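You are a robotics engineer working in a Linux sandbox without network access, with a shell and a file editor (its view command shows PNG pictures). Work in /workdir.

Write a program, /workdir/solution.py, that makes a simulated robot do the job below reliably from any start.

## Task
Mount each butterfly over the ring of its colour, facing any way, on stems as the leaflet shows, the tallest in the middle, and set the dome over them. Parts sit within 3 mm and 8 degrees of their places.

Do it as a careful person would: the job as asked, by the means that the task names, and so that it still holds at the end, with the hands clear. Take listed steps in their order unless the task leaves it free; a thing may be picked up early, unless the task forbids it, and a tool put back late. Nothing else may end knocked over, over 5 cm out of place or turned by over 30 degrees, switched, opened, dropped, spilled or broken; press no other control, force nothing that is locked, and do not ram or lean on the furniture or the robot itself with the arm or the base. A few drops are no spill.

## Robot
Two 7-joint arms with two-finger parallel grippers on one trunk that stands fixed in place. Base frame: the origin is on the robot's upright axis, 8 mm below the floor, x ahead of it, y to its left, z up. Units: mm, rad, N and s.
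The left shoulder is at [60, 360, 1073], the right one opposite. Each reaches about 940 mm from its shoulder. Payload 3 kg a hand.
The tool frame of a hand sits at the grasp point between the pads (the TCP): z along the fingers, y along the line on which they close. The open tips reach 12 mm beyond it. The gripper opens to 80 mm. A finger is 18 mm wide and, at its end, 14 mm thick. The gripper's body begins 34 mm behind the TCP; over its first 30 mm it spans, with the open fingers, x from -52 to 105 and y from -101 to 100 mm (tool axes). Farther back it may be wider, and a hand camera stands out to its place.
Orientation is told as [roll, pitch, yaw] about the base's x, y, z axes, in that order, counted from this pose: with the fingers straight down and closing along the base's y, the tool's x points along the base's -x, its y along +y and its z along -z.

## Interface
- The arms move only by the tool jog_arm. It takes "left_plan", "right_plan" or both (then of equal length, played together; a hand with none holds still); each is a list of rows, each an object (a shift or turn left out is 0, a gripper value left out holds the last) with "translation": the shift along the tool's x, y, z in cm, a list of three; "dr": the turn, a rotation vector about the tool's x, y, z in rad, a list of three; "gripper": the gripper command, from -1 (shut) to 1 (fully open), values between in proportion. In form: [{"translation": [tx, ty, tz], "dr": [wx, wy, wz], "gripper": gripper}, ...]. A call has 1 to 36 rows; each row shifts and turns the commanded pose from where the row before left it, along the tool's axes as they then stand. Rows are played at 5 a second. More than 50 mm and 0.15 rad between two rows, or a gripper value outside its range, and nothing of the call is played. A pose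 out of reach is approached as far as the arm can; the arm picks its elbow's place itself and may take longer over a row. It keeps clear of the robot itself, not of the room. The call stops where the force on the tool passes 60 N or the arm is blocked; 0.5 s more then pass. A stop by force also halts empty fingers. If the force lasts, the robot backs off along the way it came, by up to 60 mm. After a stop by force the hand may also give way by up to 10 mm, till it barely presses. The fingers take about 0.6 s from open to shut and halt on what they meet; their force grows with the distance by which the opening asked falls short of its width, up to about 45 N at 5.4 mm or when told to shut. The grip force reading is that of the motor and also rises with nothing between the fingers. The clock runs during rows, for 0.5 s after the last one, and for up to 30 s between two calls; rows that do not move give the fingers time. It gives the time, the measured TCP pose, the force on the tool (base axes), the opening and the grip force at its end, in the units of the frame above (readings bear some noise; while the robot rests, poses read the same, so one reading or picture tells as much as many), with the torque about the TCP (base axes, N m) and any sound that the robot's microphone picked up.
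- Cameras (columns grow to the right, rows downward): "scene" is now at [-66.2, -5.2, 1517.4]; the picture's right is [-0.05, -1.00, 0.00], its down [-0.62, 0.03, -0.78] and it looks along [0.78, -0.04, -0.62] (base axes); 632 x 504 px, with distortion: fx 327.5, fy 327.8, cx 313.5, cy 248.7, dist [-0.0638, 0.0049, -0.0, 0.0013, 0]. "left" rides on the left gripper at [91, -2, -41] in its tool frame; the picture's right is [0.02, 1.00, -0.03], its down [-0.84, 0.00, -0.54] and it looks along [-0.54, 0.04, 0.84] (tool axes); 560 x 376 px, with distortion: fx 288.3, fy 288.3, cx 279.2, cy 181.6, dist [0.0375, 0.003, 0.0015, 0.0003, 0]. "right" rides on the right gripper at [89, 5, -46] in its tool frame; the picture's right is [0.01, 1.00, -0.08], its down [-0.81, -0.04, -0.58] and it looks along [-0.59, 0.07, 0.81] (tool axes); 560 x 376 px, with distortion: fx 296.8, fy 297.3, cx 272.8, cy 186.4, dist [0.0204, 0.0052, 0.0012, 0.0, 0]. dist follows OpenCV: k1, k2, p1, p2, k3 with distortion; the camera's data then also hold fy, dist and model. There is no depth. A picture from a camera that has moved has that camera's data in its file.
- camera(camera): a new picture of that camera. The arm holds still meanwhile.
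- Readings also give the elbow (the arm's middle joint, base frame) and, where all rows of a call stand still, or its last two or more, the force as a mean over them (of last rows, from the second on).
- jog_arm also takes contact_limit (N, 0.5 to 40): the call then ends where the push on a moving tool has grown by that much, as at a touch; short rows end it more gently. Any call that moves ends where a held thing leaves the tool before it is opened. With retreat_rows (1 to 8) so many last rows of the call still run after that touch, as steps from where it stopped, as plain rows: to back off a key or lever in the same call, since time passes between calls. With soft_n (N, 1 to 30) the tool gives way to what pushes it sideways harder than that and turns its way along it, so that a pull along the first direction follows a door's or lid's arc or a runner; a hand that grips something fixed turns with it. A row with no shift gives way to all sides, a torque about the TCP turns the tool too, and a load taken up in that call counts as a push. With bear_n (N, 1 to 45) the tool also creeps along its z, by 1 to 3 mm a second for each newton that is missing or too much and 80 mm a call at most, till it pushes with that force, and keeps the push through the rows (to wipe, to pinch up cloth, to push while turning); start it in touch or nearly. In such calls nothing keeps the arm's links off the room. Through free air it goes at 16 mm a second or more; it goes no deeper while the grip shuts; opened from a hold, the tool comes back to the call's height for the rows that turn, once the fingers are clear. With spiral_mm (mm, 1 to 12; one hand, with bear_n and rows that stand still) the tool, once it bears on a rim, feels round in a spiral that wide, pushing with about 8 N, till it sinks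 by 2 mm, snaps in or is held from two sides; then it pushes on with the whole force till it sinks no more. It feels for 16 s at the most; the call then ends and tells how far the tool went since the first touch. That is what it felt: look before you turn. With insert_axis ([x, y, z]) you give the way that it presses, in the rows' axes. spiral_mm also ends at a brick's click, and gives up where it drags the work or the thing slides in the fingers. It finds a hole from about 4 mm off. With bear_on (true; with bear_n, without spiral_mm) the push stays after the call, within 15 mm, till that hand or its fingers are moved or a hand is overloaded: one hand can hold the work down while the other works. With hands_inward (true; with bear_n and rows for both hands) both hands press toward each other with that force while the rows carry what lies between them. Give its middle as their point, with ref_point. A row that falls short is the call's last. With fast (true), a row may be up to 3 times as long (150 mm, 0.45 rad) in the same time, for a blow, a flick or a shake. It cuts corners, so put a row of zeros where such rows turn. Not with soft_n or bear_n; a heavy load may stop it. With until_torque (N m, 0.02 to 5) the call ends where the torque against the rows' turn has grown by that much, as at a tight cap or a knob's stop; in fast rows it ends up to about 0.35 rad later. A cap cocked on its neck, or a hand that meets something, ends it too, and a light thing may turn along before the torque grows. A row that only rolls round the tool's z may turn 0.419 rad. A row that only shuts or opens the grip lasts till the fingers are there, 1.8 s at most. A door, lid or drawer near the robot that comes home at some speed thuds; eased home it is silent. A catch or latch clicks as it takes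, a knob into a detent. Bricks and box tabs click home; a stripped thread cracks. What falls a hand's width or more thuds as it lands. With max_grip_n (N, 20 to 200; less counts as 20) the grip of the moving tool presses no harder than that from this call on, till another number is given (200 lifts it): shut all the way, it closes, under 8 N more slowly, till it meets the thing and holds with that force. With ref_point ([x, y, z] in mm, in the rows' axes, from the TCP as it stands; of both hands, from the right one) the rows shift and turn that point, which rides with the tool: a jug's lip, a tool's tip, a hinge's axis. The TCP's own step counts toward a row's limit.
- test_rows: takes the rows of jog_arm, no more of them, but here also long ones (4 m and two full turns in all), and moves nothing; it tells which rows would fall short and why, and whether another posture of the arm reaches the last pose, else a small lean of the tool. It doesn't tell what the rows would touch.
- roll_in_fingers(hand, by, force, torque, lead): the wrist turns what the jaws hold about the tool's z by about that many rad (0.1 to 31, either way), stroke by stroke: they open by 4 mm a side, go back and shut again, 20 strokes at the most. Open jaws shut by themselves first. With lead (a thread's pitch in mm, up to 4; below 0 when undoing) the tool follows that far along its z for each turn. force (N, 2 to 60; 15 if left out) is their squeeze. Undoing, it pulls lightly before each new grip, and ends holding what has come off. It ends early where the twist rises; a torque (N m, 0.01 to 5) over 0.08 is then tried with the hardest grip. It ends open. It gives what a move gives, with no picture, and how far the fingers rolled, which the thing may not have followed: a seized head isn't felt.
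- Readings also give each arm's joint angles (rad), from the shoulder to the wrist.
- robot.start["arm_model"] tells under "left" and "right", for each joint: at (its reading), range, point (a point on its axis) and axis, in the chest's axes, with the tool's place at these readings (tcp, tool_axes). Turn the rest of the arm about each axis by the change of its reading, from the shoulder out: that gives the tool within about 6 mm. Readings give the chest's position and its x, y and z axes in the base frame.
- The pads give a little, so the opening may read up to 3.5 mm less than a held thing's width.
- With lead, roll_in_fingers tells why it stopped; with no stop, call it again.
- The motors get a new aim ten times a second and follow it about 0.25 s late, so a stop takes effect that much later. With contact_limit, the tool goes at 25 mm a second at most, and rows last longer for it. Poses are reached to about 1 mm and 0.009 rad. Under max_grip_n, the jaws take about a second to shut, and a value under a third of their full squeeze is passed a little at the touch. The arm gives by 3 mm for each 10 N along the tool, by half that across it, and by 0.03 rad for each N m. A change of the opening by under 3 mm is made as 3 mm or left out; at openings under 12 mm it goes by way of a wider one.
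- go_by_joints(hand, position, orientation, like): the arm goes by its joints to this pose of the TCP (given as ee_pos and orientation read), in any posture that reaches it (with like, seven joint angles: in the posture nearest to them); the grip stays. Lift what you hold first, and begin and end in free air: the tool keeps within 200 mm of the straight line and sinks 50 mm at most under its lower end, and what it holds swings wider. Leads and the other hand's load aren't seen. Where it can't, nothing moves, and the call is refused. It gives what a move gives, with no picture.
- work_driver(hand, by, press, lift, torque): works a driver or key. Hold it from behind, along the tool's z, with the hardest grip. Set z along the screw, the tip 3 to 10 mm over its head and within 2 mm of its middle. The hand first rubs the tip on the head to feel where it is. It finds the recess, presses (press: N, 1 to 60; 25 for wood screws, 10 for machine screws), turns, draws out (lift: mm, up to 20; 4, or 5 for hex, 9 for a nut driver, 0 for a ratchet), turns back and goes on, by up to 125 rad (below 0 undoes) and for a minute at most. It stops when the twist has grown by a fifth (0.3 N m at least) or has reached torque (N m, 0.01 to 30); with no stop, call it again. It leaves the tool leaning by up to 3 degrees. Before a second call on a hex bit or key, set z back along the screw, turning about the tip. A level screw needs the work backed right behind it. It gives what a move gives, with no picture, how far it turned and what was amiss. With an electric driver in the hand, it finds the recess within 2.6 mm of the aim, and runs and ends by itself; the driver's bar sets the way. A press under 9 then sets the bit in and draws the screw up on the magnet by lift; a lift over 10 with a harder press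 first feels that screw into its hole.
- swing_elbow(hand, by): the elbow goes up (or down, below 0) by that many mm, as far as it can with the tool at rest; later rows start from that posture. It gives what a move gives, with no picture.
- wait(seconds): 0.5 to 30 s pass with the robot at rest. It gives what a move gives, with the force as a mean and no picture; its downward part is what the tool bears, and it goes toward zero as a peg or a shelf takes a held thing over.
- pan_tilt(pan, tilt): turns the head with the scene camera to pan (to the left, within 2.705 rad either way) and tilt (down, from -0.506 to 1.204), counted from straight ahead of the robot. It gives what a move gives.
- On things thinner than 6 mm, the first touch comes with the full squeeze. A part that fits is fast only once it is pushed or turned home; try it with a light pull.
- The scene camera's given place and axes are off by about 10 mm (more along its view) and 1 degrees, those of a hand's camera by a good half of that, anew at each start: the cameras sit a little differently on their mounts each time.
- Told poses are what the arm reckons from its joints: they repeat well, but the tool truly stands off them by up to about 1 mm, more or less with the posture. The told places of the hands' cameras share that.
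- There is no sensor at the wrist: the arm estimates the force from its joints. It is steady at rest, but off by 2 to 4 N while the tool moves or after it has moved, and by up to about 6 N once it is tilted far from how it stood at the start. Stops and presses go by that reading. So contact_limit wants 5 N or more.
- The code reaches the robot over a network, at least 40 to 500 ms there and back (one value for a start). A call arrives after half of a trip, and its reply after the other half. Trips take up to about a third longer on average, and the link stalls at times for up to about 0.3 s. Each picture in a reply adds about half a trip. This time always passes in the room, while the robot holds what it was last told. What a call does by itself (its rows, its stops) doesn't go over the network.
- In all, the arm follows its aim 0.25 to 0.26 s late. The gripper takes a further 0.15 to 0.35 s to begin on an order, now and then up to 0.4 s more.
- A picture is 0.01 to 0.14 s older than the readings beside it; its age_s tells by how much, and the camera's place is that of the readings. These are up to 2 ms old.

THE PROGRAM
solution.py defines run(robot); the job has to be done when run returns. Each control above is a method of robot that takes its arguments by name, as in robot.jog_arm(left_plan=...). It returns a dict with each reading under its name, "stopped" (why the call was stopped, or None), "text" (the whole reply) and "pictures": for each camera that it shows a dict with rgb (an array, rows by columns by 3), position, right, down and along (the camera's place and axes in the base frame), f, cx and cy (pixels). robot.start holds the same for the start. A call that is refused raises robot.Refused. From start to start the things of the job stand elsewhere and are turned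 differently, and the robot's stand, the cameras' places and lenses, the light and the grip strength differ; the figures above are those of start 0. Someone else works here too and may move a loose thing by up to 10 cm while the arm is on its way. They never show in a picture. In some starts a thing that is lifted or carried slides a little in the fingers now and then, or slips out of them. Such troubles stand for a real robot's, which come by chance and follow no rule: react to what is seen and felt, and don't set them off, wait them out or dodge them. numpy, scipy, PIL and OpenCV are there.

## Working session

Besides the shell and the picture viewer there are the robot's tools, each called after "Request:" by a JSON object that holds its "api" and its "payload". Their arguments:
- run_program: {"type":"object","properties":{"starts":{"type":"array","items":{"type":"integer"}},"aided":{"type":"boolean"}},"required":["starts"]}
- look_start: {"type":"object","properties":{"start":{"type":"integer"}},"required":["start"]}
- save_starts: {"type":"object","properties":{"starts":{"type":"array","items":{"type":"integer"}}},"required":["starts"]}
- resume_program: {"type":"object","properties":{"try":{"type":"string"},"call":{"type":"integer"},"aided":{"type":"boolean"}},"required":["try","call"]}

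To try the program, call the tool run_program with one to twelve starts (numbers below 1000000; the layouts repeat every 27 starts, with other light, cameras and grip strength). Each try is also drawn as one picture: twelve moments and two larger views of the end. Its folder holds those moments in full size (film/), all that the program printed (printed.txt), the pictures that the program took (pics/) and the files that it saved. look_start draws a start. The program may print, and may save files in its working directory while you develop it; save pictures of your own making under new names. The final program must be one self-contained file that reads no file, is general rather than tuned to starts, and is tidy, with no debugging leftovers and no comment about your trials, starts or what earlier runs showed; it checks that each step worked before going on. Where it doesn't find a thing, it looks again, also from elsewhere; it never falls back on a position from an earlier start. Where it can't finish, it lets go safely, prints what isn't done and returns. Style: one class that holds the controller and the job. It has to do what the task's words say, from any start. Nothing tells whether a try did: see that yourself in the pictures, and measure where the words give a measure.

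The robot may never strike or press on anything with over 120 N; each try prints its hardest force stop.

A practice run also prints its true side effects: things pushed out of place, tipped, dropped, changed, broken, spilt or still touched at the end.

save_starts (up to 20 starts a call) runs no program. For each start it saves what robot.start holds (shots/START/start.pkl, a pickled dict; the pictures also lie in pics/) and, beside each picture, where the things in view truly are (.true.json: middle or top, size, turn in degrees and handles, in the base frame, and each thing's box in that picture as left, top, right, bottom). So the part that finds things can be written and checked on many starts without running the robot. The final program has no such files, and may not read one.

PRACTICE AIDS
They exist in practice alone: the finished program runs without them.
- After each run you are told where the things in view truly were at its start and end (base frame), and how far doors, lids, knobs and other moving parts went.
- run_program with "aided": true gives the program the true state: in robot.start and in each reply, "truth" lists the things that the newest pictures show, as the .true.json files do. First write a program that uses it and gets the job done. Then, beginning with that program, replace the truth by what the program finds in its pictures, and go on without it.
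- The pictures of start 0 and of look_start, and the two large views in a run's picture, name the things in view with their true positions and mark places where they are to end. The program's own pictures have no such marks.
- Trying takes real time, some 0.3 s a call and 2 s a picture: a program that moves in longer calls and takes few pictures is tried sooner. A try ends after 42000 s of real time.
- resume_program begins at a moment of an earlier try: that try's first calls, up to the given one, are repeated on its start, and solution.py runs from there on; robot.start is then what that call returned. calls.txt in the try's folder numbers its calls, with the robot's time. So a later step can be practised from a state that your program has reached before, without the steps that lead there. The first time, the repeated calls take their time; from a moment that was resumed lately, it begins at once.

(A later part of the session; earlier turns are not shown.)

Request:
{"api": "run_program", "payload": {"starts": [200,201,202,203,204,205,206,207,208,209,210,211]}}

```text
start 200: the program ran to its end; ended at 590 s after 269 calls; force stops 0; side effects: none; picture: runs/032_start200/film.png
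truly, at the start (base frame, mm): tall brass stem middle [718.0, 12.0, 878.0], turned -10.0 degrees; enamel butterfly middle [699.0, -138.0, 855.0], turned -86.0 degrees; medium brass stem middle [762.0, -276.0, 868.0], turned -96.0 degrees; enamel butterfly middle [635.0, -9.0, 855.0], turned -100.0 degrees; short brass stem middle [779.0, -102.0, 857.0], turned 133.0 degrees; enamel butterfly middle [707.0, -57.0, 855.0], turned -83.0 degrees; medium brass stem middle [775.0, -145.0, 868.0], turned -163.0 degrees; enamel butterfly middle [618.0, -171.0, 855.0], turned -95.0 degrees; short brass stem middle [594.0, -8.0, 855.0], turned -164.0 degrees; enamel butterfly middle [690.0, -219.0, 855.0], turned -111.0 degrees; medium brass stem middle [770.0, -189.0, 868.0], turned -96.0 degrees; enamel butterfly middle [610.0, -252.0, 855.0], turned -93.0 degrees; short brass stem middle [752.0, -96.0, 855.0], turned 29.0 degrees; enamel butterfly middle [627.0, -90.0, 855.0], turned -101.0 degrees; display dome middle [818.0, 420.0, 908.0], turned -174.0 degrees; butterfly plinth middle [722.0, 137.0, 847.0], turned -96.0 degrees
truly, at the end (base frame, mm): tall brass stem middle [722.0, 137.0, 888.0], turned 0.0 degrees; enamel butterfly middle [722.0, 136.0, 935.0], turned -40.0 degrees; medium brass stem middle [717.0, 86.0, 876.0], turned -65.0 degrees; enamel butterfly middle [717.0, 85.0, 911.0], turned -30.0 degrees; short brass stem middle [675.0, 116.0, 864.0], turned 133.0 degrees; enamel butterfly middle [764.0, 106.0, 887.0], turned -40.0 degrees; medium brass stem middle [769.0, 158.0, 876.0], turned -104.0 degrees; enamel butterfly middle [770.0, 158.0, 911.0], turned 10.0 degrees; enamel butterfly middle [728.0, 189.0, 887.0], turned -130.0 degrees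; medium brass stem middle [680.0, 168.0, 876.0], turned -65.0 degrees; enamel butterfly middle [680.0, 168.0, 911.0], turned -29.0 degrees; enamel butterfly middle [676.0, 116.0, 887.0], turned 20.0 degrees; display dome middle [721.0, 137.0, 924.0], turned 157.0 degrees
truly, parts that move: curling wand switch turns from 0 (shut) to 50 (open) degrees: -0 at the start, -0 to -0 on the way, -0 at the end; roller drawer slides from 0 (shut) to 240 (open) mm: 43.2 at the start, 43.2 to 43.2 on the way, 43.2 at the end; hair dryer switch turns from 0 (shut) to 50 (open) degrees: -0 at the start, -0 to -0 on the way, -0 at the end
The display is complete.

start 201: the program ran to its end; ended at 502 s after 263 calls; force stops 0; side effects: none; picture: runs/032_start201/film.png
truly, at the start (base frame, mm): tall brass stem middle [842.0, 79.0, 880.0], turned -72.0 degrees; enamel butterfly middle [702.0, 50.0, 857.0], turned -71.0 degrees; medium brass stem middle [795.0, 188.0, 867.0], turned 2.0 degrees; enamel butterfly middle [762.0, 105.0, 857.0], turned -92.0 degrees; short brass stem middle [627.0, 113.0, 845.0], turned -86.0 degrees; enamel butterfly middle [723.0, 252.0, 857.0], turned -62.0 degrees; medium brass stem middle [741.0, 298.0, 867.0], turned 168.0 degrees; enamel butterfly middle [742.0, 179.0, 857.0], turned -65.0 degrees; short brass stem middle [865.0, 192.0, 845.0], turned 49.0 degrees; enamel butterfly middle [664.0, 198.0, 857.0], turned -81.0 degrees; medium brass stem middle [821.0, 158.0, 869.0], turned -75.0 degrees; enamel butterfly middle [645.0, 271.0, 857.0], turned -84.0 degrees; short brass stem middle [778.0, 242.0, 856.0], turned -134.0 degrees; enamel butterfly middle [683.0, 124.0, 857.0], turned -73.0 degrees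; display dome middle [608.0, 702.0, 907.0], turned 155.0 degrees; butterfly plinth middle [673.0, 427.0, 849.0], turned -75.0 degrees
truly, at the end (base frame, mm): tall brass stem middle [673.0, 426.0, 887.0], turned -15.0 degrees; enamel butterfly middle [673.0, 426.0, 931.0], turned 20.0 degrees; medium brass stem middle [707.0, 460.0, 876.0], turned 22.0 degrees; enamel butterfly middle [684.0, 380.0, 908.0], turned -20.0 degrees; short brass stem middle [720.0, 413.0, 865.0], turned 34.0 degrees; enamel butterfly middle [720.0, 413.0, 886.0], turned -20.0 degrees; medium brass stem middle [685.0, 379.0, 876.0], turned 139.0 degrees; enamel butterfly middle [707.0, 460.0, 908.0], turned 40.0 degrees; enamel butterfly middle [661.0, 473.0, 886.0], turned 100.0 degrees; enamel butterfly middle [626.0, 439.0, 908.0], turned -10.0 degrees; short brass stem middle [661.0, 473.0, 865.0], turned -173.0 degrees; enamel butterfly middle [638.0, 392.0, 886.0], turned 40.0 degrees; display dome middle [673.0, 426.0, 920.0], turned 135.0 degrees
truly, parts that move: curling wand switch turns from 0 (shut) to 50 (open) degrees: -0 at the start, -0 to -0 on the way, -0 at the end; roller drawer slides from 0 (shut) to 240 (open) mm: 0 at the start, 0 to 0 on the way, 0 at the end
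The display is complete.

start 202: the program ran to its end; ended at 529 s after 282 calls; force stops 0; side effects: none; picture: runs/032_start202/film.png
truly, at the start (base frame, mm): tall brass stem middle [789.0, -137.0, 871.0], turned -32.0 degrees; enamel butterfly middle [632.0, -215.0, 846.0], turned -86.0 degrees; medium brass stem middle [781.0, -311.0, 859.0], turned -93.0 degrees; enamel butterfly middle [629.0, -296.0, 846.0], turned -89.0 degrees; short brass stem middle [812.0, -88.0, 845.0], turned 95.0 degrees; enamel butterfly middle [711.0, -178.0, 846.0], turned -83.0 degrees; medium brass stem middle [785.0, -224.0, 859.0], turned -135.0 degrees; enamel butterfly middle [707.0, -259.0, 846.0], turned -107.0 degrees; short brass stem middle [582.0, -196.0, 833.0], turned -179.0 degrees; enamel butterfly middle [640.0, -52.0, 846.0], turned -101.0 degrees; medium brass stem middle [787.0, -180.0, 859.0], turned -44.0 degrees; enamel butterfly middle [636.0, -133.0, 846.0], turned -99.0 degrees; short brass stem middle [758.0, -103.0, 845.0], turned 114.0 degrees; enamel butterfly middle [715.0, -97.0, 846.0], turned -80.0 degrees; display dome middle [705.0, 348.0, 900.0], turned 47.0 degrees
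truly, at the end (base frame, mm): tall brass stem middle [719.0, 99.0, 879.0], turned -21.0 degrees; enamel butterfly middle [718.0, 99.0, 925.0], turned -21.0 degrees; medium brass stem middle [717.0, 47.0, 867.0], turned -63.0 degrees; enamel butterfly middle [717.0, 47.0, 902.0], turned -150.0 degrees; enamel butterfly middle [762.0, 70.0, 878.0], turned -100.0 degrees; medium brass stem middle [765.0, 123.0, 867.0], turned -145.0 degrees; enamel butterfly middle [765.0, 123.0, 902.0], turned -130.0 degrees; enamel butterfly middle [723.0, 151.0, 878.0], turned 90.0 degrees; medium brass stem middle [676.0, 127.0, 867.0], turned -43.0 degrees; enamel butterfly middle [676.0, 126.0, 902.0], turned -30.0 degrees; short brass stem middle [722.0, 151.0, 855.0], turned 3.0 degrees; enamel butterfly middle [674.0, 75.0, 878.0], turned 28.0 degrees; display dome middle [718.0, 99.0, 914.0], turned 27.0 degrees
truly, parts that move: curling wand switch turns from 0 (shut) to 50 (open) degrees: -0 at the start, -0 to -0 on the way, -0 at the end; roller drawer slides from 0 (shut) to 240 (open) mm: 38.4 at the start, 38.4 to 38.4 on the way, 38.4 at the end; wide middle drawer slides from 0 (shut) to 240 (open) mm: 37.6 at the start, 37.6 to 37.6 on the way, 37.6 at the end
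The display is complete.

start 203: the program ran to its end; ended at 738 s after 360 calls; force stops 0; side effects: none; picture: runs/032_start203/film.png
truly, at the start (base frame, mm): tall brass stem middle [809.0, -267.0, 874.0], turned -104.0 degrees; enamel butterfly middle [737.0, -250.0, 849.0], turned -94.0 degrees; medium brass stem middle [754.0, -394.0, 860.0], turned -167.0 degrees; enamel butterfly middle [694.0, -118.0, 849.0], turned -112.0 degrees; short brass stem middle [828.0, -111.0, 849.0], turned -3.0 degrees; enamel butterfly middle [718.0, -326.0, 849.0], turned -118.0 degrees; medium brass stem middle [819.0, -226.0, 862.0], turned -134.0 degrees; enamel butterfly middle [656.0, -270.0, 849.0], turned -97.0 degrees; short brass stem middle [759.0, -440.0, 837.0], turned -86.0 degrees; enamel butterfly middle [756.0, -174.0, 849.0], turned -92.0 degrees; medium brass stem middle [798.0, -308.0, 862.0], turned -72.0 degrees; enamel butterfly middle [675.0, -194.0, 849.0], turned -110.0 degrees; short brass stem middle [843.0, -325.0, 837.0], turned -71.0 degrees; enamel butterfly middle [637.0, -346.0, 849.0], turned -100.0 degrees; display dome middle [865.0, 295.0, 902.0], turned -18.0 degrees
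truly, at the end (base frame, mm): tall brass stem middle [798.0, 10.0, 881.0], turned -84.0 degrees; enamel butterfly middle [797.0, 10.0, 926.0], turned -140.0 degrees; medium brass stem middle [762.0, 43.0, 870.0], turned 52.0 degrees; enamel butterfly middle [784.0, -40.0, 903.0], turned -130.0 degrees; short brass stem middle [833.0, -26.0, 858.0], turned 47.0 degrees; enamel butterfly middle [833.0, -27.0, 880.0], turned -110.0 degrees; medium brass stem middle [785.0, -39.0, 870.0], turned -173.0 degrees; enamel butterfly middle [845.0, 23.0, 903.0], turned 0.0 degrees; short brass stem middle [810.0, 58.0, 858.0], turned -146.0 degrees; enamel butterfly middle [809.0, 58.0, 880.0], turned -20.0 degrees; medium brass stem middle [845.0, 22.0, 870.0], turned -72.0 degrees; enamel butterfly middle [761.0, 44.0, 903.0], turned -160.0 degrees; short brass stem middle [749.0, -4.0, 858.0], turned -90.0 degrees; enamel butterfly middle [748.0, -4.0, 880.0], turned -160.0 degrees; display dome middle [797.0, 9.0, 915.0], turned -48.0 degrees
truly, parts that move: curling wand switch turns from 0 (shut) to 50 (open) degrees: -0 at the start, -0 to -0 on the way, -0 at the end; wide middle drawer slides from 0 (shut) to 240 (open) mm: 0 at the start, 0 to 0 on the way, 0 at the end; roller drawer slides from 0 (shut) to 240 (open) mm: 43.9 at the start, 43.9 to 43.9 on the way, 43.9 at the end; hair dryer switch turns from 0 (shut) to 50 (open) degrees: -0 at the start, -0 to -0 on the way, -0 at the end
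Trouble: the medium part left the fingers
Trouble: the fingers didn't close on the medium part
Trouble: the dome part left the fingers
The display is complete.

start 204: the program ran to its end; ended at 864 s after 391 calls; force stops 0; side effects: none; picture: runs/032_start204/film.png
truly, at the start (base frame, mm): tall brass stem middle [736.0, -86.0, 867.0], turned -167.0 degrees; enamel butterfly middle [690.0, -175.0, 844.0], turned -101.0 degrees; medium brass stem middle [746.0, -219.0, 855.0], turned -16.0 degrees; enamel butterfly middle [612.0, -139.0, 844.0], turned -70.0 degrees; short brass stem middle [761.0, -274.0, 818.0], turned -6.0 degrees; enamel butterfly middle [681.0, -12.0, 844.0], turned -74.0 degrees; medium brass stem middle [760.0, -44.0, 857.0], turned -87.0 degrees; enamel butterfly middle [686.0, -93.0, 844.0], turned -77.0 degrees; short brass stem middle [571.0, -108.0, 843.0], turned 7.0 degrees; enamel butterfly middle [602.0, 25.0, 844.0], turned -96.0 degrees; medium brass stem middle [765.0, -132.0, 857.0], turned -87.0 degrees; enamel butterfly middle [616.0, -220.0, 844.0], turned -84.0 degrees; short brass stem middle [680.0, -254.0, 843.0], turned -178.0 degrees; enamel butterfly middle [607.0, -57.0, 844.0], turned -92.0 degrees; display dome middle [621.0, 462.0, 899.0], turned -65.0 degrees; butterfly plinth middle [665.0, 183.0, 836.0], turned -87.0 degrees
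truly, at the end (base frame, mm): tall brass stem middle [665.0, 183.0, 877.0], turned -148.0 degrees; enamel butterfly middle [665.0, 183.0, 924.0], turned -110.0 degrees; enamel butterfly middle [668.0, 132.0, 900.0], turned -30.0 degrees; short brass stem middle [622.0, 155.0, 853.0], turned 141.0 degrees; enamel butterfly middle [710.0, 160.0, 876.0], turned -30.0 degrees; medium brass stem middle [709.0, 211.0, 865.0], turned -26.0 degrees; enamel butterfly middle [709.0, 212.0, 900.0], turned 30.0 degrees; enamel butterfly middle [662.0, 236.0, 876.0], turned 90.0 degrees; medium brass stem middle [668.0, 132.0, 865.0], turned -26.0 degrees; enamel butterfly middle [618.0, 206.0, 900.0], turned -30.0 degrees; short brass stem middle [663.0, 235.0, 853.0], turned 102.0 degrees; enamel butterfly middle [622.0, 154.0, 876.0], turned 30.0 degrees; display dome middle [664.0, 183.0, 913.0], turned -95.0 degrees
truly, parts that move: curling wand switch turns from 0 (shut) to 50 (open) degrees: -0 at the start, -0 to -0 on the way, -0 at the end; roller drawer slides from 0 (shut) to 240 (open) mm: 33.1 at the start, 33.1 to 33.1 on the way, 33.1 at the end
Trouble: the medium part left the fingers
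Trouble: the short stem of the orange ring can't be reached
Trouble: the short stem of the orange ring isn't plainly seen in its place
The display is complete.

start 205: the program ran to its end; ended at 455 s after 266 calls; force stops 0; side effects: none; picture: runs/032_start205/film.png
truly, at the start (base frame, mm): tall brass stem middle [811.0, -253.0, 869.0], turned -61.0 degrees; enamel butterfly middle [737.0, -243.0, 845.0], turned -88.0 degrees; medium brass stem middle [765.0, -374.0, 856.0], turned 112.0 degrees; enamel butterfly middle [681.0, -114.0, 845.0], turned -106.0 degrees; short brass stem middle [779.0, -129.0, 844.0], turned -172.0 degrees; enamel butterfly middle [657.0, -272.0, 845.0], turned -91.0 degrees; medium brass stem middle [794.0, -227.0, 856.0], turned 146.0 degrees; enamel butterfly middle [646.0, -350.0, 845.0], turned -94.0 degrees; short brass stem middle [732.0, -368.0, 844.0], turned 67.0 degrees; enamel butterfly middle [749.0, -164.0, 845.0], turned -86.0 degrees; medium brass stem middle [805.0, -295.0, 858.0], turned 116.0 degrees; enamel butterfly middle [726.0, -322.0, 845.0], turned -113.0 degrees; short brass stem middle [643.0, -35.0, 833.0], turned -151.0 degrees; enamel butterfly middle [669.0, -193.0, 845.0], turned -114.0 degrees; display dome middle [824.0, 248.0, 898.0], turned -33.0 degrees; butterfly plinth middle [771.0, 25.0, 837.0], turned -98.0 degrees
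truly, at the end (base frame, mm): tall brass stem middle [771.0, 24.0, 877.0], turned -42.0 degrees; enamel butterfly middle [772.0, 24.0, 923.0], turned -130.0 degrees; medium brass stem middle [764.0, -26.0, 866.0], turned 143.0 degrees; enamel butterfly middle [764.0, -26.0, 899.0], turned -110.0 degrees; enamel butterfly middle [812.0, -8.0, 876.0], turned -110.0 degrees; enamel butterfly middle [819.0, 43.0, 899.0], turned -1.0 degrees; short brass stem middle [725.0, 6.0, 854.0], turned 7.0 degrees; enamel butterfly middle [780.0, 74.0, 876.0], turned -130.0 degrees; medium brass stem middle [819.0, 43.0, 866.0], turned 116.0 degrees; enamel butterfly middle [733.0, 56.0, 899.0], turned -160.0 degrees; short brass stem middle [779.0, 74.0, 854.0], turned -90.0 degrees; enamel butterfly middle [725.0, 7.0, 876.0], turned -160.0 degrees; display dome middle [771.0, 25.0, 912.0], turned -53.0 degrees
truly, parts that move: curling wand switch turns from 0 (shut) to 50 (open) degrees: -0 at the start, -0 to -0 on the way, -0 at the end; roller drawer slides from 0 (shut) to 240 (open) mm: 33.9 at the start, 33.9 to 33.9 on the way, 33.9 at the end
The display is complete.

start 206: the program ran to its end; ended at 506 s after 274 calls; force stops 0; side effects: none; picture: runs/032_start206/film.png
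truly, at the start (base frame, mm): tall brass stem middle [721.0, -380.0, 873.0], turned -15.0 degrees; enamel butterfly middle [639.0, -399.0, 848.0], turned -118.0 degrees; medium brass stem middle [731.0, -339.0, 861.0], turned -9.0 degrees; enamel butterfly middle [615.0, -188.0, 848.0], turned -112.0 degrees; short brass stem middle [602.0, -22.0, 836.0], turned 65.0 degrees; enamel butterfly middle [576.0, -342.0, 848.0], turned -97.0 degrees; medium brass stem middle [666.0, -201.0, 859.0], turned 83.0 degrees; enamel butterfly middle [595.0, -265.0, 848.0], turned -109.0 degrees; short brass stem middle [741.0, -297.0, 849.0], turned -94.0 degrees; enamel butterfly middle [678.0, -244.0, 848.0], turned -92.0 degrees; medium brass stem middle [633.0, -471.0, 859.0], turned 6.0 degrees; enamel butterfly middle [659.0, -321.0, 848.0], turned -95.0 degrees; short brass stem middle [676.0, -451.0, 847.0], turned -38.0 degrees; enamel butterfly middle [557.0, -420.0, 848.0], turned -100.0 degrees; display dome middle [844.0, 235.0, 899.0], turned 26.0 degrees
truly, at the end (base frame, mm): tall brass stem middle [718.0, -58.0, 880.0], turned 7.0 degrees; enamel butterfly middle [718.0, -58.0, 926.0], turned 160.0 degrees; medium brass stem middle [707.0, -108.0, 869.0], turned -37.0 degrees; enamel butterfly middle [707.0, -108.0, 902.0], turned -120.0 degrees; short brass stem middle [731.0, -9.0, 857.0], turned -45.0 degrees; enamel butterfly middle [756.0, -93.0, 879.0], turned 140.0 degrees; medium brass stem middle [683.0, -23.0, 869.0], turned 163.0 degrees; enamel butterfly middle [767.0, -45.0, 902.0], turned -159.0 degrees; enamel butterfly middle [731.0, -9.0, 879.0], turned -100.0 degrees; medium brass stem middle [768.0, -44.0, 869.0], turned 33.0 degrees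; enamel butterfly middle [683.0, -23.0, 902.0], turned -170.0 degrees; short brass stem middle [756.0, -93.0, 857.0], turned -79.0 degrees; enamel butterfly middle [670.0, -72.0, 879.0], turned -160.0 degrees; display dome middle [718.0, -59.0, 915.0], turned -4.0 degrees
truly, parts that move: curling wand switch turns from 0 (shut) to 50 (open) degrees: -0 at the start, -0 to -0 on the way, -0 at the end; roller drawer slides from 0 (shut) to 240 (open) mm: 0 at the start, 0 to 0 on the way, 0 at the end
The display is complete.

start 207: the program ran to its end; ended at 616 s after 325 calls; force stops 0; side effects: none; picture: runs/032_start207/film.png
truly, at the start (base frame, mm): tall brass stem middle [735.0, -315.0, 864.0], turned -114.0 degrees; enamel butterfly middle [712.0, -88.0, 842.0], turned -87.0 degrees; medium brass stem middle [771.0, -176.0, 854.0], turned 54.0 degrees; enamel butterfly middle [609.0, -267.0, 842.0], turned -85.0 degrees; short brass stem middle [588.0, -63.0, 830.0], turned -82.0 degrees; enamel butterfly middle [687.0, -241.0, 842.0], turned -114.0 degrees; medium brass stem middle [755.0, -145.0, 853.0], turned 124.0 degrees; enamel butterfly middle [621.0, -191.0, 842.0], turned -93.0 degrees; short brass stem middle [654.0, -340.0, 830.0], turned -111.0 degrees; enamel butterfly middle [634.0, -114.0, 842.0], turned -106.0 degrees; medium brass stem middle [764.0, -217.0, 854.0], turned -100.0 degrees; enamel butterfly middle [647.0, -38.0, 842.0], turned -109.0 degrees; short brass stem middle [791.0, -295.0, 830.0], turned -8.0 degrees; enamel butterfly middle [699.0, -164.0, 842.0], turned -91.0 degrees; display dome middle [765.0, 400.0, 894.0], turned -41.0 degrees; rose face cloth middle [634.0, -563.0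, 814.0], its own corners [[720.0, -714.0, 815.0], [785.0, -485.0, 815.0], [553.0, -417.0, 815.0], [488.0, -647.0, 815.0]], 100% lying open
truly, at the end (base frame, mm): tall brass stem middle [739.0, 95.0, 873.0], turned -93.0 degrees; enamel butterfly middle [739.0, 95.0, 917.0], turned -111.0 degrees; medium brass stem middle [731.0, 47.0, 862.0], turned 113.0 degrees; enamel butterfly middle [731.0, 46.0, 895.0], turned -50.0 degrees; enamel butterfly middle [776.0, 65.0, 872.0], turned -110.0 degrees; medium brass stem middle [702.0, 127.0, 862.0], turned 143.0 degrees; enamel butterfly middle [785.0, 113.0, 895.0], turned -30.0 degrees; short brass stem middle [748.0, 144.0, 851.0], turned -121.0 degrees; enamel butterfly middle [748.0, 145.0, 872.0], turned 80.0 degrees; medium brass stem middle [786.0, 112.0, 862.0], turned -110.0 degrees; enamel butterfly middle [702.0, 126.0, 895.0], turned -30.0 degrees; enamel butterfly middle [693.0, 79.0, 872.0], turned -160.0 degrees; display dome middle [739.0, 97.0, 907.0], turned -57.0 degrees
truly, parts that move: wide middle drawer slides from 0 (shut) to 240 (open) mm: 27.2 at the start, 27.2 to 27.2 on the way, 27.2 at the end; curling wand switch turns from 0 (shut) to 50 (open) degrees: -0 at the start, -0 to -0 on the way, -0 at the end; roller drawer slides from 0 (shut) to 240 (open) mm: 0 at the start, 0 to 0 on the way, 0 at the end
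Trouble: the tall part left the fingers
The display is complete.

start 208: the program ran to its end; ended at 461 s after 267 calls; force stops 0; side effects: none; picture: runs/032_start208/film.png
truly, at the start (base frame, mm): tall brass stem middle [717.0, -206.0, 870.0], turned -101.0 degrees; enamel butterfly middle [629.0, -269.0, 845.0], turned -115.0 degrees; medium brass stem middle [692.0, -329.0, 858.0], turned -101.0 degrees; enamel butterfly middle [660.0, -116.0, 845.0], turned -88.0 degrees; short brass stem middle [666.0, -47.0, 845.0], turned -5.0 degrees; enamel butterfly middle [580.0, -140.0, 845.0], turned -106.0 degrees; medium brass stem middle [725.0, -165.0, 858.0], turned -101.0 degrees; enamel butterfly middle [550.0, -293.0, 845.0], turned -97.0 degrees; short brass stem middle [768.0, -95.0, 845.0], turned -73.0 degrees; enamel butterfly middle [595.0, -63.0, 845.0], turned -110.0 degrees; medium brass stem middle [709.0, -247.0, 858.0], turned -101.0 degrees; enamel butterfly middle [645.0, -192.0, 845.0], turned -92.0 degrees; short brass stem middle [561.0, 21.0, 833.0], turned 138.0 degrees; enamel butterfly middle [565.0, -217.0, 845.0], turned -94.0 degrees; display dome middle [720.0, 368.0, 898.0], turned -13.0 degrees; butterfly plinth middle [692.0, 69.0, 838.0], turned -101.0 degrees
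truly, at the end (base frame, mm): tall brass stem middle [692.0, 68.0, 877.0], turned -81.0 degrees; enamel butterfly middle [692.0, 68.0, 922.0], turned -110.0 degrees; medium brass stem middle [739.0, 85.0, 866.0], turned -72.0 degrees; enamel butterfly middle [682.0, 20.0, 899.0], turned -40.0 degrees; short brass stem middle [701.0, 118.0, 854.0], turned 115.0 degrees; enamel butterfly middle [729.0, 36.0, 876.0], turned -40.0 degrees; medium brass stem middle [681.0, 20.0, 866.0], turned -120.0 degrees; enamel butterfly middle [739.0, 85.0, 899.0], turned 10.0 degrees; enamel butterfly middle [701.0, 118.0, 876.0], turned 80.0 degrees; medium brass stem middle [655.0, 101.0, 866.0], turned -102.0 degrees; enamel butterfly middle [655.0, 101.0, 899.0], turned -40.0 degrees; enamel butterfly middle [644.0, 53.0, 876.0], turned 21.0 degrees; display dome middle [691.0, 70.0, 911.0], turned -34.0 degrees
truly, parts that move: curling wand switch turns from 0 (shut) to 50 (open) degrees: -0 at the start, -0 to -0 on the way, -0 at the end; roller drawer slides from 0 (shut) to 240 (open) mm: 0 at the start, 0 to 0 on the way, 0 at the end; hair dryer switch turns from 0 (shut) to 50 (open) degrees: -0 at the start, -0 to -0 on the way, -0 at the end; wide middle drawer slides from 0 (shut) to 240 (open) mm: 0 at the start, 0 to 0 on the way, 0 at the end
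The display is complete.

start 209: the program ran to its end; ended at 2371 s after 1177 calls; force stops 0; side effects: lavender oil bottle tipped; lavender oil bottle was pushed out of place; lavender oil bottle pump was pressed out of turn; picture: runs/032_start209/film.png
truly, at the start (base frame, mm): tall brass stem middle [755.0, 36.0, 882.0], turned 128.0 degrees; enamel butterfly middle [606.0, 150.0, 858.0], turned -97.0 degrees; medium brass stem middle [757.0, -90.0, 870.0], turned -89.0 degrees; enamel butterfly middle [610.0, -84.0, 858.0], turned -85.0 degrees; short brass stem middle [733.0, 0.0, 857.0], turned 19.0 degrees; enamel butterfly middle [681.0, 34.0, 858.0], turned -79.0 degrees; medium brass stem middle [621.0, 429.0, 868.0], turned 88.0 degrees; enamel butterfly middle [680.0, 112.0, 858.0], turned -76.0 degrees; short brass stem middle [666.0, -142.0, 846.0], turned 10.0 degrees; enamel butterfly middle [607.0, 72.0, 858.0], turned -95.0 degrees; medium brass stem middle [754.0, 78.0, 870.0], turned -130.0 degrees; enamel butterfly middle [609.0, -6.0, 858.0], turned -83.0 degrees; short brass stem middle [633.0, -158.0, 846.0], turned -17.0 degrees; enamel butterfly middle [683.0, -44.0, 858.0], turned -103.0 degrees; display dome middle [670.0, 589.0, 910.0], turned -74.0 degrees; butterfly plinth middle [673.0, 299.0, 850.0], turned -89.0 degrees
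truly, at the end (base frame, mm): tall brass stem middle [673.0, 301.0, 889.0], turned 150.0 degrees; enamel butterfly middle [607.0, 150.0, 858.0], turned -97.0 degrees; medium brass stem middle [676.0, 251.0, 878.0], turned -29.0 degrees; enamel butterfly middle [610.0, -84.0, 858.0], turned -85.0 degrees; short brass stem middle [631.0, 273.0, 867.0], turned 47.0 degrees; enamel butterfly middle [670.0, 172.0, 850.0], turned -39.0 degrees; medium brass stem middle [716.0, 327.0, 878.0], turned 57.0 degrees; enamel butterfly middle [681.0, 112.0, 858.0], turned -76.0 degrees; short brass stem middle [671.0, 350.0, 867.0], turned 12.0 degrees; enamel butterfly middle [608.0, 72.0, 858.0], turned -95.0 degrees; medium brass stem middle [718.0, 277.0, 878.0], turned 135.0 degrees; enamel butterfly middle [609.0, -6.0, 858.0], turned -83.0 degrees; short brass stem middle [634.0, -158.0, 846.0], turned -13.0 degrees; enamel butterfly middle [683.0, -44.0, 858.0], turned -103.0 degrees; display dome middle [670.0, 589.0, 910.0], turned -74.0 degrees
truly, parts that move: curling wand switch turns from 0 (shut) to 50 (open) degrees: -0 at the start, -0 to -0 on the way, -0 at the end; roller drawer slides from 0 (shut) to 240 (open) mm: 0 at the start, 0 to 0 on the way, 0 at the end; lavender oil bottle pump slides from 0 (shut) to 14 (open) mm: -0 at the start, -0 to -0 on the way, -0 at the end
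Trouble: the fingers didn't close on the medium part
Trouble: the plinth isn't where it was seen
Trouble: the medium part isn't where it was seen
Trouble: the medium part isn't where it was seen
Trouble: the medium stem of the purple ring can't be reached
Trouble: the medium part isn't where it was seen
Trouble: the fingers didn't close on the medium part
Trouble: the plinth isn't where it was seen
Trouble: the medium part isn't where it was seen
Trouble: the plinth isn't where it was seen
Trouble: the fingers can't get down to the medium part
Trouble: the medium stem of the purple ring can't be reached
Trouble: the yellow butterfly doesn't go home
Trouble: the yellow butterfly doesn't go home
Trouble: the yellow butterfly doesn't go home
Trouble: the yellow butterfly doesn't go home
Trouble: the yellow butterfly doesn't go home
Trouble: the yellow butterfly doesn't go home
Trouble: the yellow butterfly doesn't go home
Trouble: the yellow butterfly doesn't go home
Trouble: the yellow butterfly doesn't go home
Not done: medium stem of the purple ring, yellow butterfly, white butterfly, orange butterfly, green butterfly, red butterfly, purple butterfly, blue butterfly, dome

start 210: the program ran to its end; ended at 476 s after 272 calls; force stops 0; side effects: none; picture: runs/032_start210/film.png
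truly, at the start (base frame, mm): tall brass stem middle [744.0, -243.0, 882.0], turned 173.0 degrees; enamel butterfly middle [590.0, -60.0, 860.0], turned -95.0 degrees; medium brass stem middle [737.0, -56.0, 873.0], turned 11.0 degrees; enamel butterfly middle [590.0, 18.0, 860.0], turned -98.0 degrees; short brass stem middle [535.0, -186.0, 848.0], turned -91.0 degrees; enamel butterfly middle [664.0, -177.0, 860.0], turned -104.0 degrees; medium brass stem middle [737.0, -98.0, 873.0], turned 133.0 degrees; enamel butterfly middle [663.0, -21.0, 860.0], turned -77.0 degrees; short brass stem middle [766.0, -13.0, 859.0], turned 31.0 degrees; enamel butterfly middle [591.0, -216.0, 860.0], turned -87.0 degrees; medium brass stem middle [737.0, -139.0, 873.0], turned 103.0 degrees; enamel butterfly middle [664.0, -99.0, 860.0], turned -81.0 degrees; short brass stem middle [773.0, -142.0, 848.0], turned -11.0 degrees; enamel butterfly middle [591.0, -138.0, 860.0], turned -83.0 degrees; display dome middle [662.0, 422.0, 912.0], turned -174.0 degrees; butterfly plinth middle [658.0, 165.0, 852.0], turned -90.0 degrees
truly, at the end (base frame, mm): tall brass stem middle [657.0, 165.0, 892.0], turned -158.0 degrees; enamel butterfly middle [657.0, 165.0, 936.0], turned 10.0 degrees; medium brass stem middle [700.0, 190.0, 880.0], turned 43.0 degrees; enamel butterfly middle [658.0, 116.0, 913.0], turned -19.0 degrees; enamel butterfly middle [700.0, 141.0, 890.0], turned -100.0 degrees; medium brass stem middle [658.0, 116.0, 880.0], turned 134.0 degrees; enamel butterfly middle [701.0, 190.0, 913.0], turned -21.0 degrees; short brass stem middle [657.0, 215.0, 869.0], turned -99.0 degrees; enamel butterfly middle [657.0, 214.0, 890.0], turned -90.0 degrees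; medium brass stem middle [614.0, 189.0, 880.0], turned 113.0 degrees; enamel butterfly middle [614.0, 190.0, 913.0], turned -20.0 degrees; short brass stem middle [615.0, 140.0, 869.0], turned 38.0 degrees; enamel butterfly middle [615.0, 140.0, 890.0], turned 30.0 degrees; display dome middle [656.0, 165.0, 925.0], turned 156.0 degrees
truly, parts that move: curling wand switch turns from 0 (shut) to 50 (open) degrees: -0 at the start, -0 to -0 on the way, -0 at the end; roller drawer slides from 0 (shut) to 240 (open) mm: 0 at the start, 0 to 0 on the way, 0 at the end
The display is complete.

start 211: the program ran to its end; ended at 1507 s after 428 calls; force stops 0; side effects: lavender oil bottle was pushed out of place; picture: runs/032_start211/film.png
truly, at the start (base frame, mm): tall brass stem middle [731.0, -250.0, 885.0], turned 124.0 degrees; enamel butterfly middle [581.0, -218.0, 860.0], turned -101.0 degrees; medium brass stem middle [690.0, -420.0, 873.0], turned -104.0 degrees; enamel butterfly middle [600.0, -139.0, 860.0], turned -112.0 degrees; short brass stem middle [663.0, -145.0, 859.0], turned 10.0 degrees; enamel butterfly middle [562.0, -297.0, 860.0], turned -97.0 degrees; medium brass stem middle [721.0, -292.0, 873.0], turned -74.0 degrees; enamel butterfly middle [627.0, -355.0, 860.0], turned -118.0 degrees; short brass stem middle [489.0, -425.0, 847.0], turned -60.0 degrees; enamel butterfly middle [646.0, -275.0, 860.0], turned -93.0 degrees; medium brass stem middle [710.0, -335.0, 873.0], turned -43.0 degrees; enamel butterfly middle [665.0, -196.0, 860.0], turned -92.0 degrees; short brass stem middle [765.0, -311.0, 847.0], turned 153.0 degrees; enamel butterfly middle [543.0, -376.0, 860.0], turned -88.0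 degrees; display dome middle [711.0, 300.0, 912.0], turned 141.0 degrees
truly, at the end (base frame, mm): tall brass stem middle [692.0, -55.0, 893.0], turned 131.0 degrees; enamel butterfly middle [581.0, -218.0, 860.0], turned -101.0 degrees; medium brass stem middle [756.0, 9.0, 881.0], turned -65.0 degrees; enamel butterfly middle [600.0, -139.0, 860.0], turned -112.0 degrees; short brass stem middle [663.0, -145.0, 859.0], turned 10.0 degrees; enamel butterfly middle [562.0, -297.0, 860.0], turned -97.0 degrees; medium brass stem middle [668.0, 31.0, 881.0], turned -64.0 degrees; enamel butterfly middle [627.0, -355.0, 860.0], turned -118.0 degrees; short brass stem middle [489.0, -425.0, 847.0], turned -60.0 degrees; enamel butterfly middle [646.0, -275.0, 860.0], turned -93.0 degrees; medium brass stem middle [743.0, -41.0, 881.0], turned -21.0 degrees; enamel butterfly middle [665.0, -196.0, 860.0], turned -92.0 degrees; short brass stem middle [765.0, -311.0, 847.0], turned 153.0 degrees; enamel butterfly middle [543.0, -376.0, 860.0], turned -88.0 degrees; display dome middle [711.0, 301.0, 912.0], turned 141.0 degrees; rose face cloth middle [555.0, -657.0, 831.0], its own corners [[631.0, -814.0, 831.0], [712.0, -589.0, 831.0], [485.0, -506.0, 831.0], [404.0, -731.0, 831.0]], 100% lying open
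truly, parts that move: curling wand switch turns from 0 (shut) to 50 (open) degrees: -0 at the start, -0 to -0 on the way, -0 at the end; lavender oil bottle pump slides from 0 (shut) to 14 (open) mm: -0 at the start, -0 to 1.7 on the way, -0 at the end
Trouble: the tall stem of the blue ring can't be reached
Trouble: the tall part isn't where it was seen
Trouble: the tall part isn't where it was seen
Trouble: the tall part isn't where it was seen
Trouble: the tall part isn't where it was seen
Trouble: the tall part isn't where it was seen
Trouble: the tall part isn't where it was seen
Trouble: the tall part isn't where it was seen
Trouble: the tall part isn't where it was seen
Trouble: the fingers can't get down to the tall part
Trouble: the fingers can't get down to the tall part
Trouble: the fingers can't get down to the tall part
Trouble: the fingers can't get down to the tall part
Trouble: the fingers can't get down to the tall part
Trouble: the fingers can't get down to the tall part
Trouble: the fingers can't get down to the tall part
Trouble: the fingers can't get down to the tall part
Trouble: the fingers didn't close on the tall part
Trouble: the tall part isn't where it was seen
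Trouble: the tall stem of the blue ring can't be reached
Trouble: the short stem of the yellow ring isn't plainly seen in its place
Not done: tall stem of the blue ring, short stem of the white ring, short stem of the orange ring, yellow butterfly, white butterfly, orange butterfly, green butterfly, red butterfly, purple butterfly, blue butterfly, dome
```

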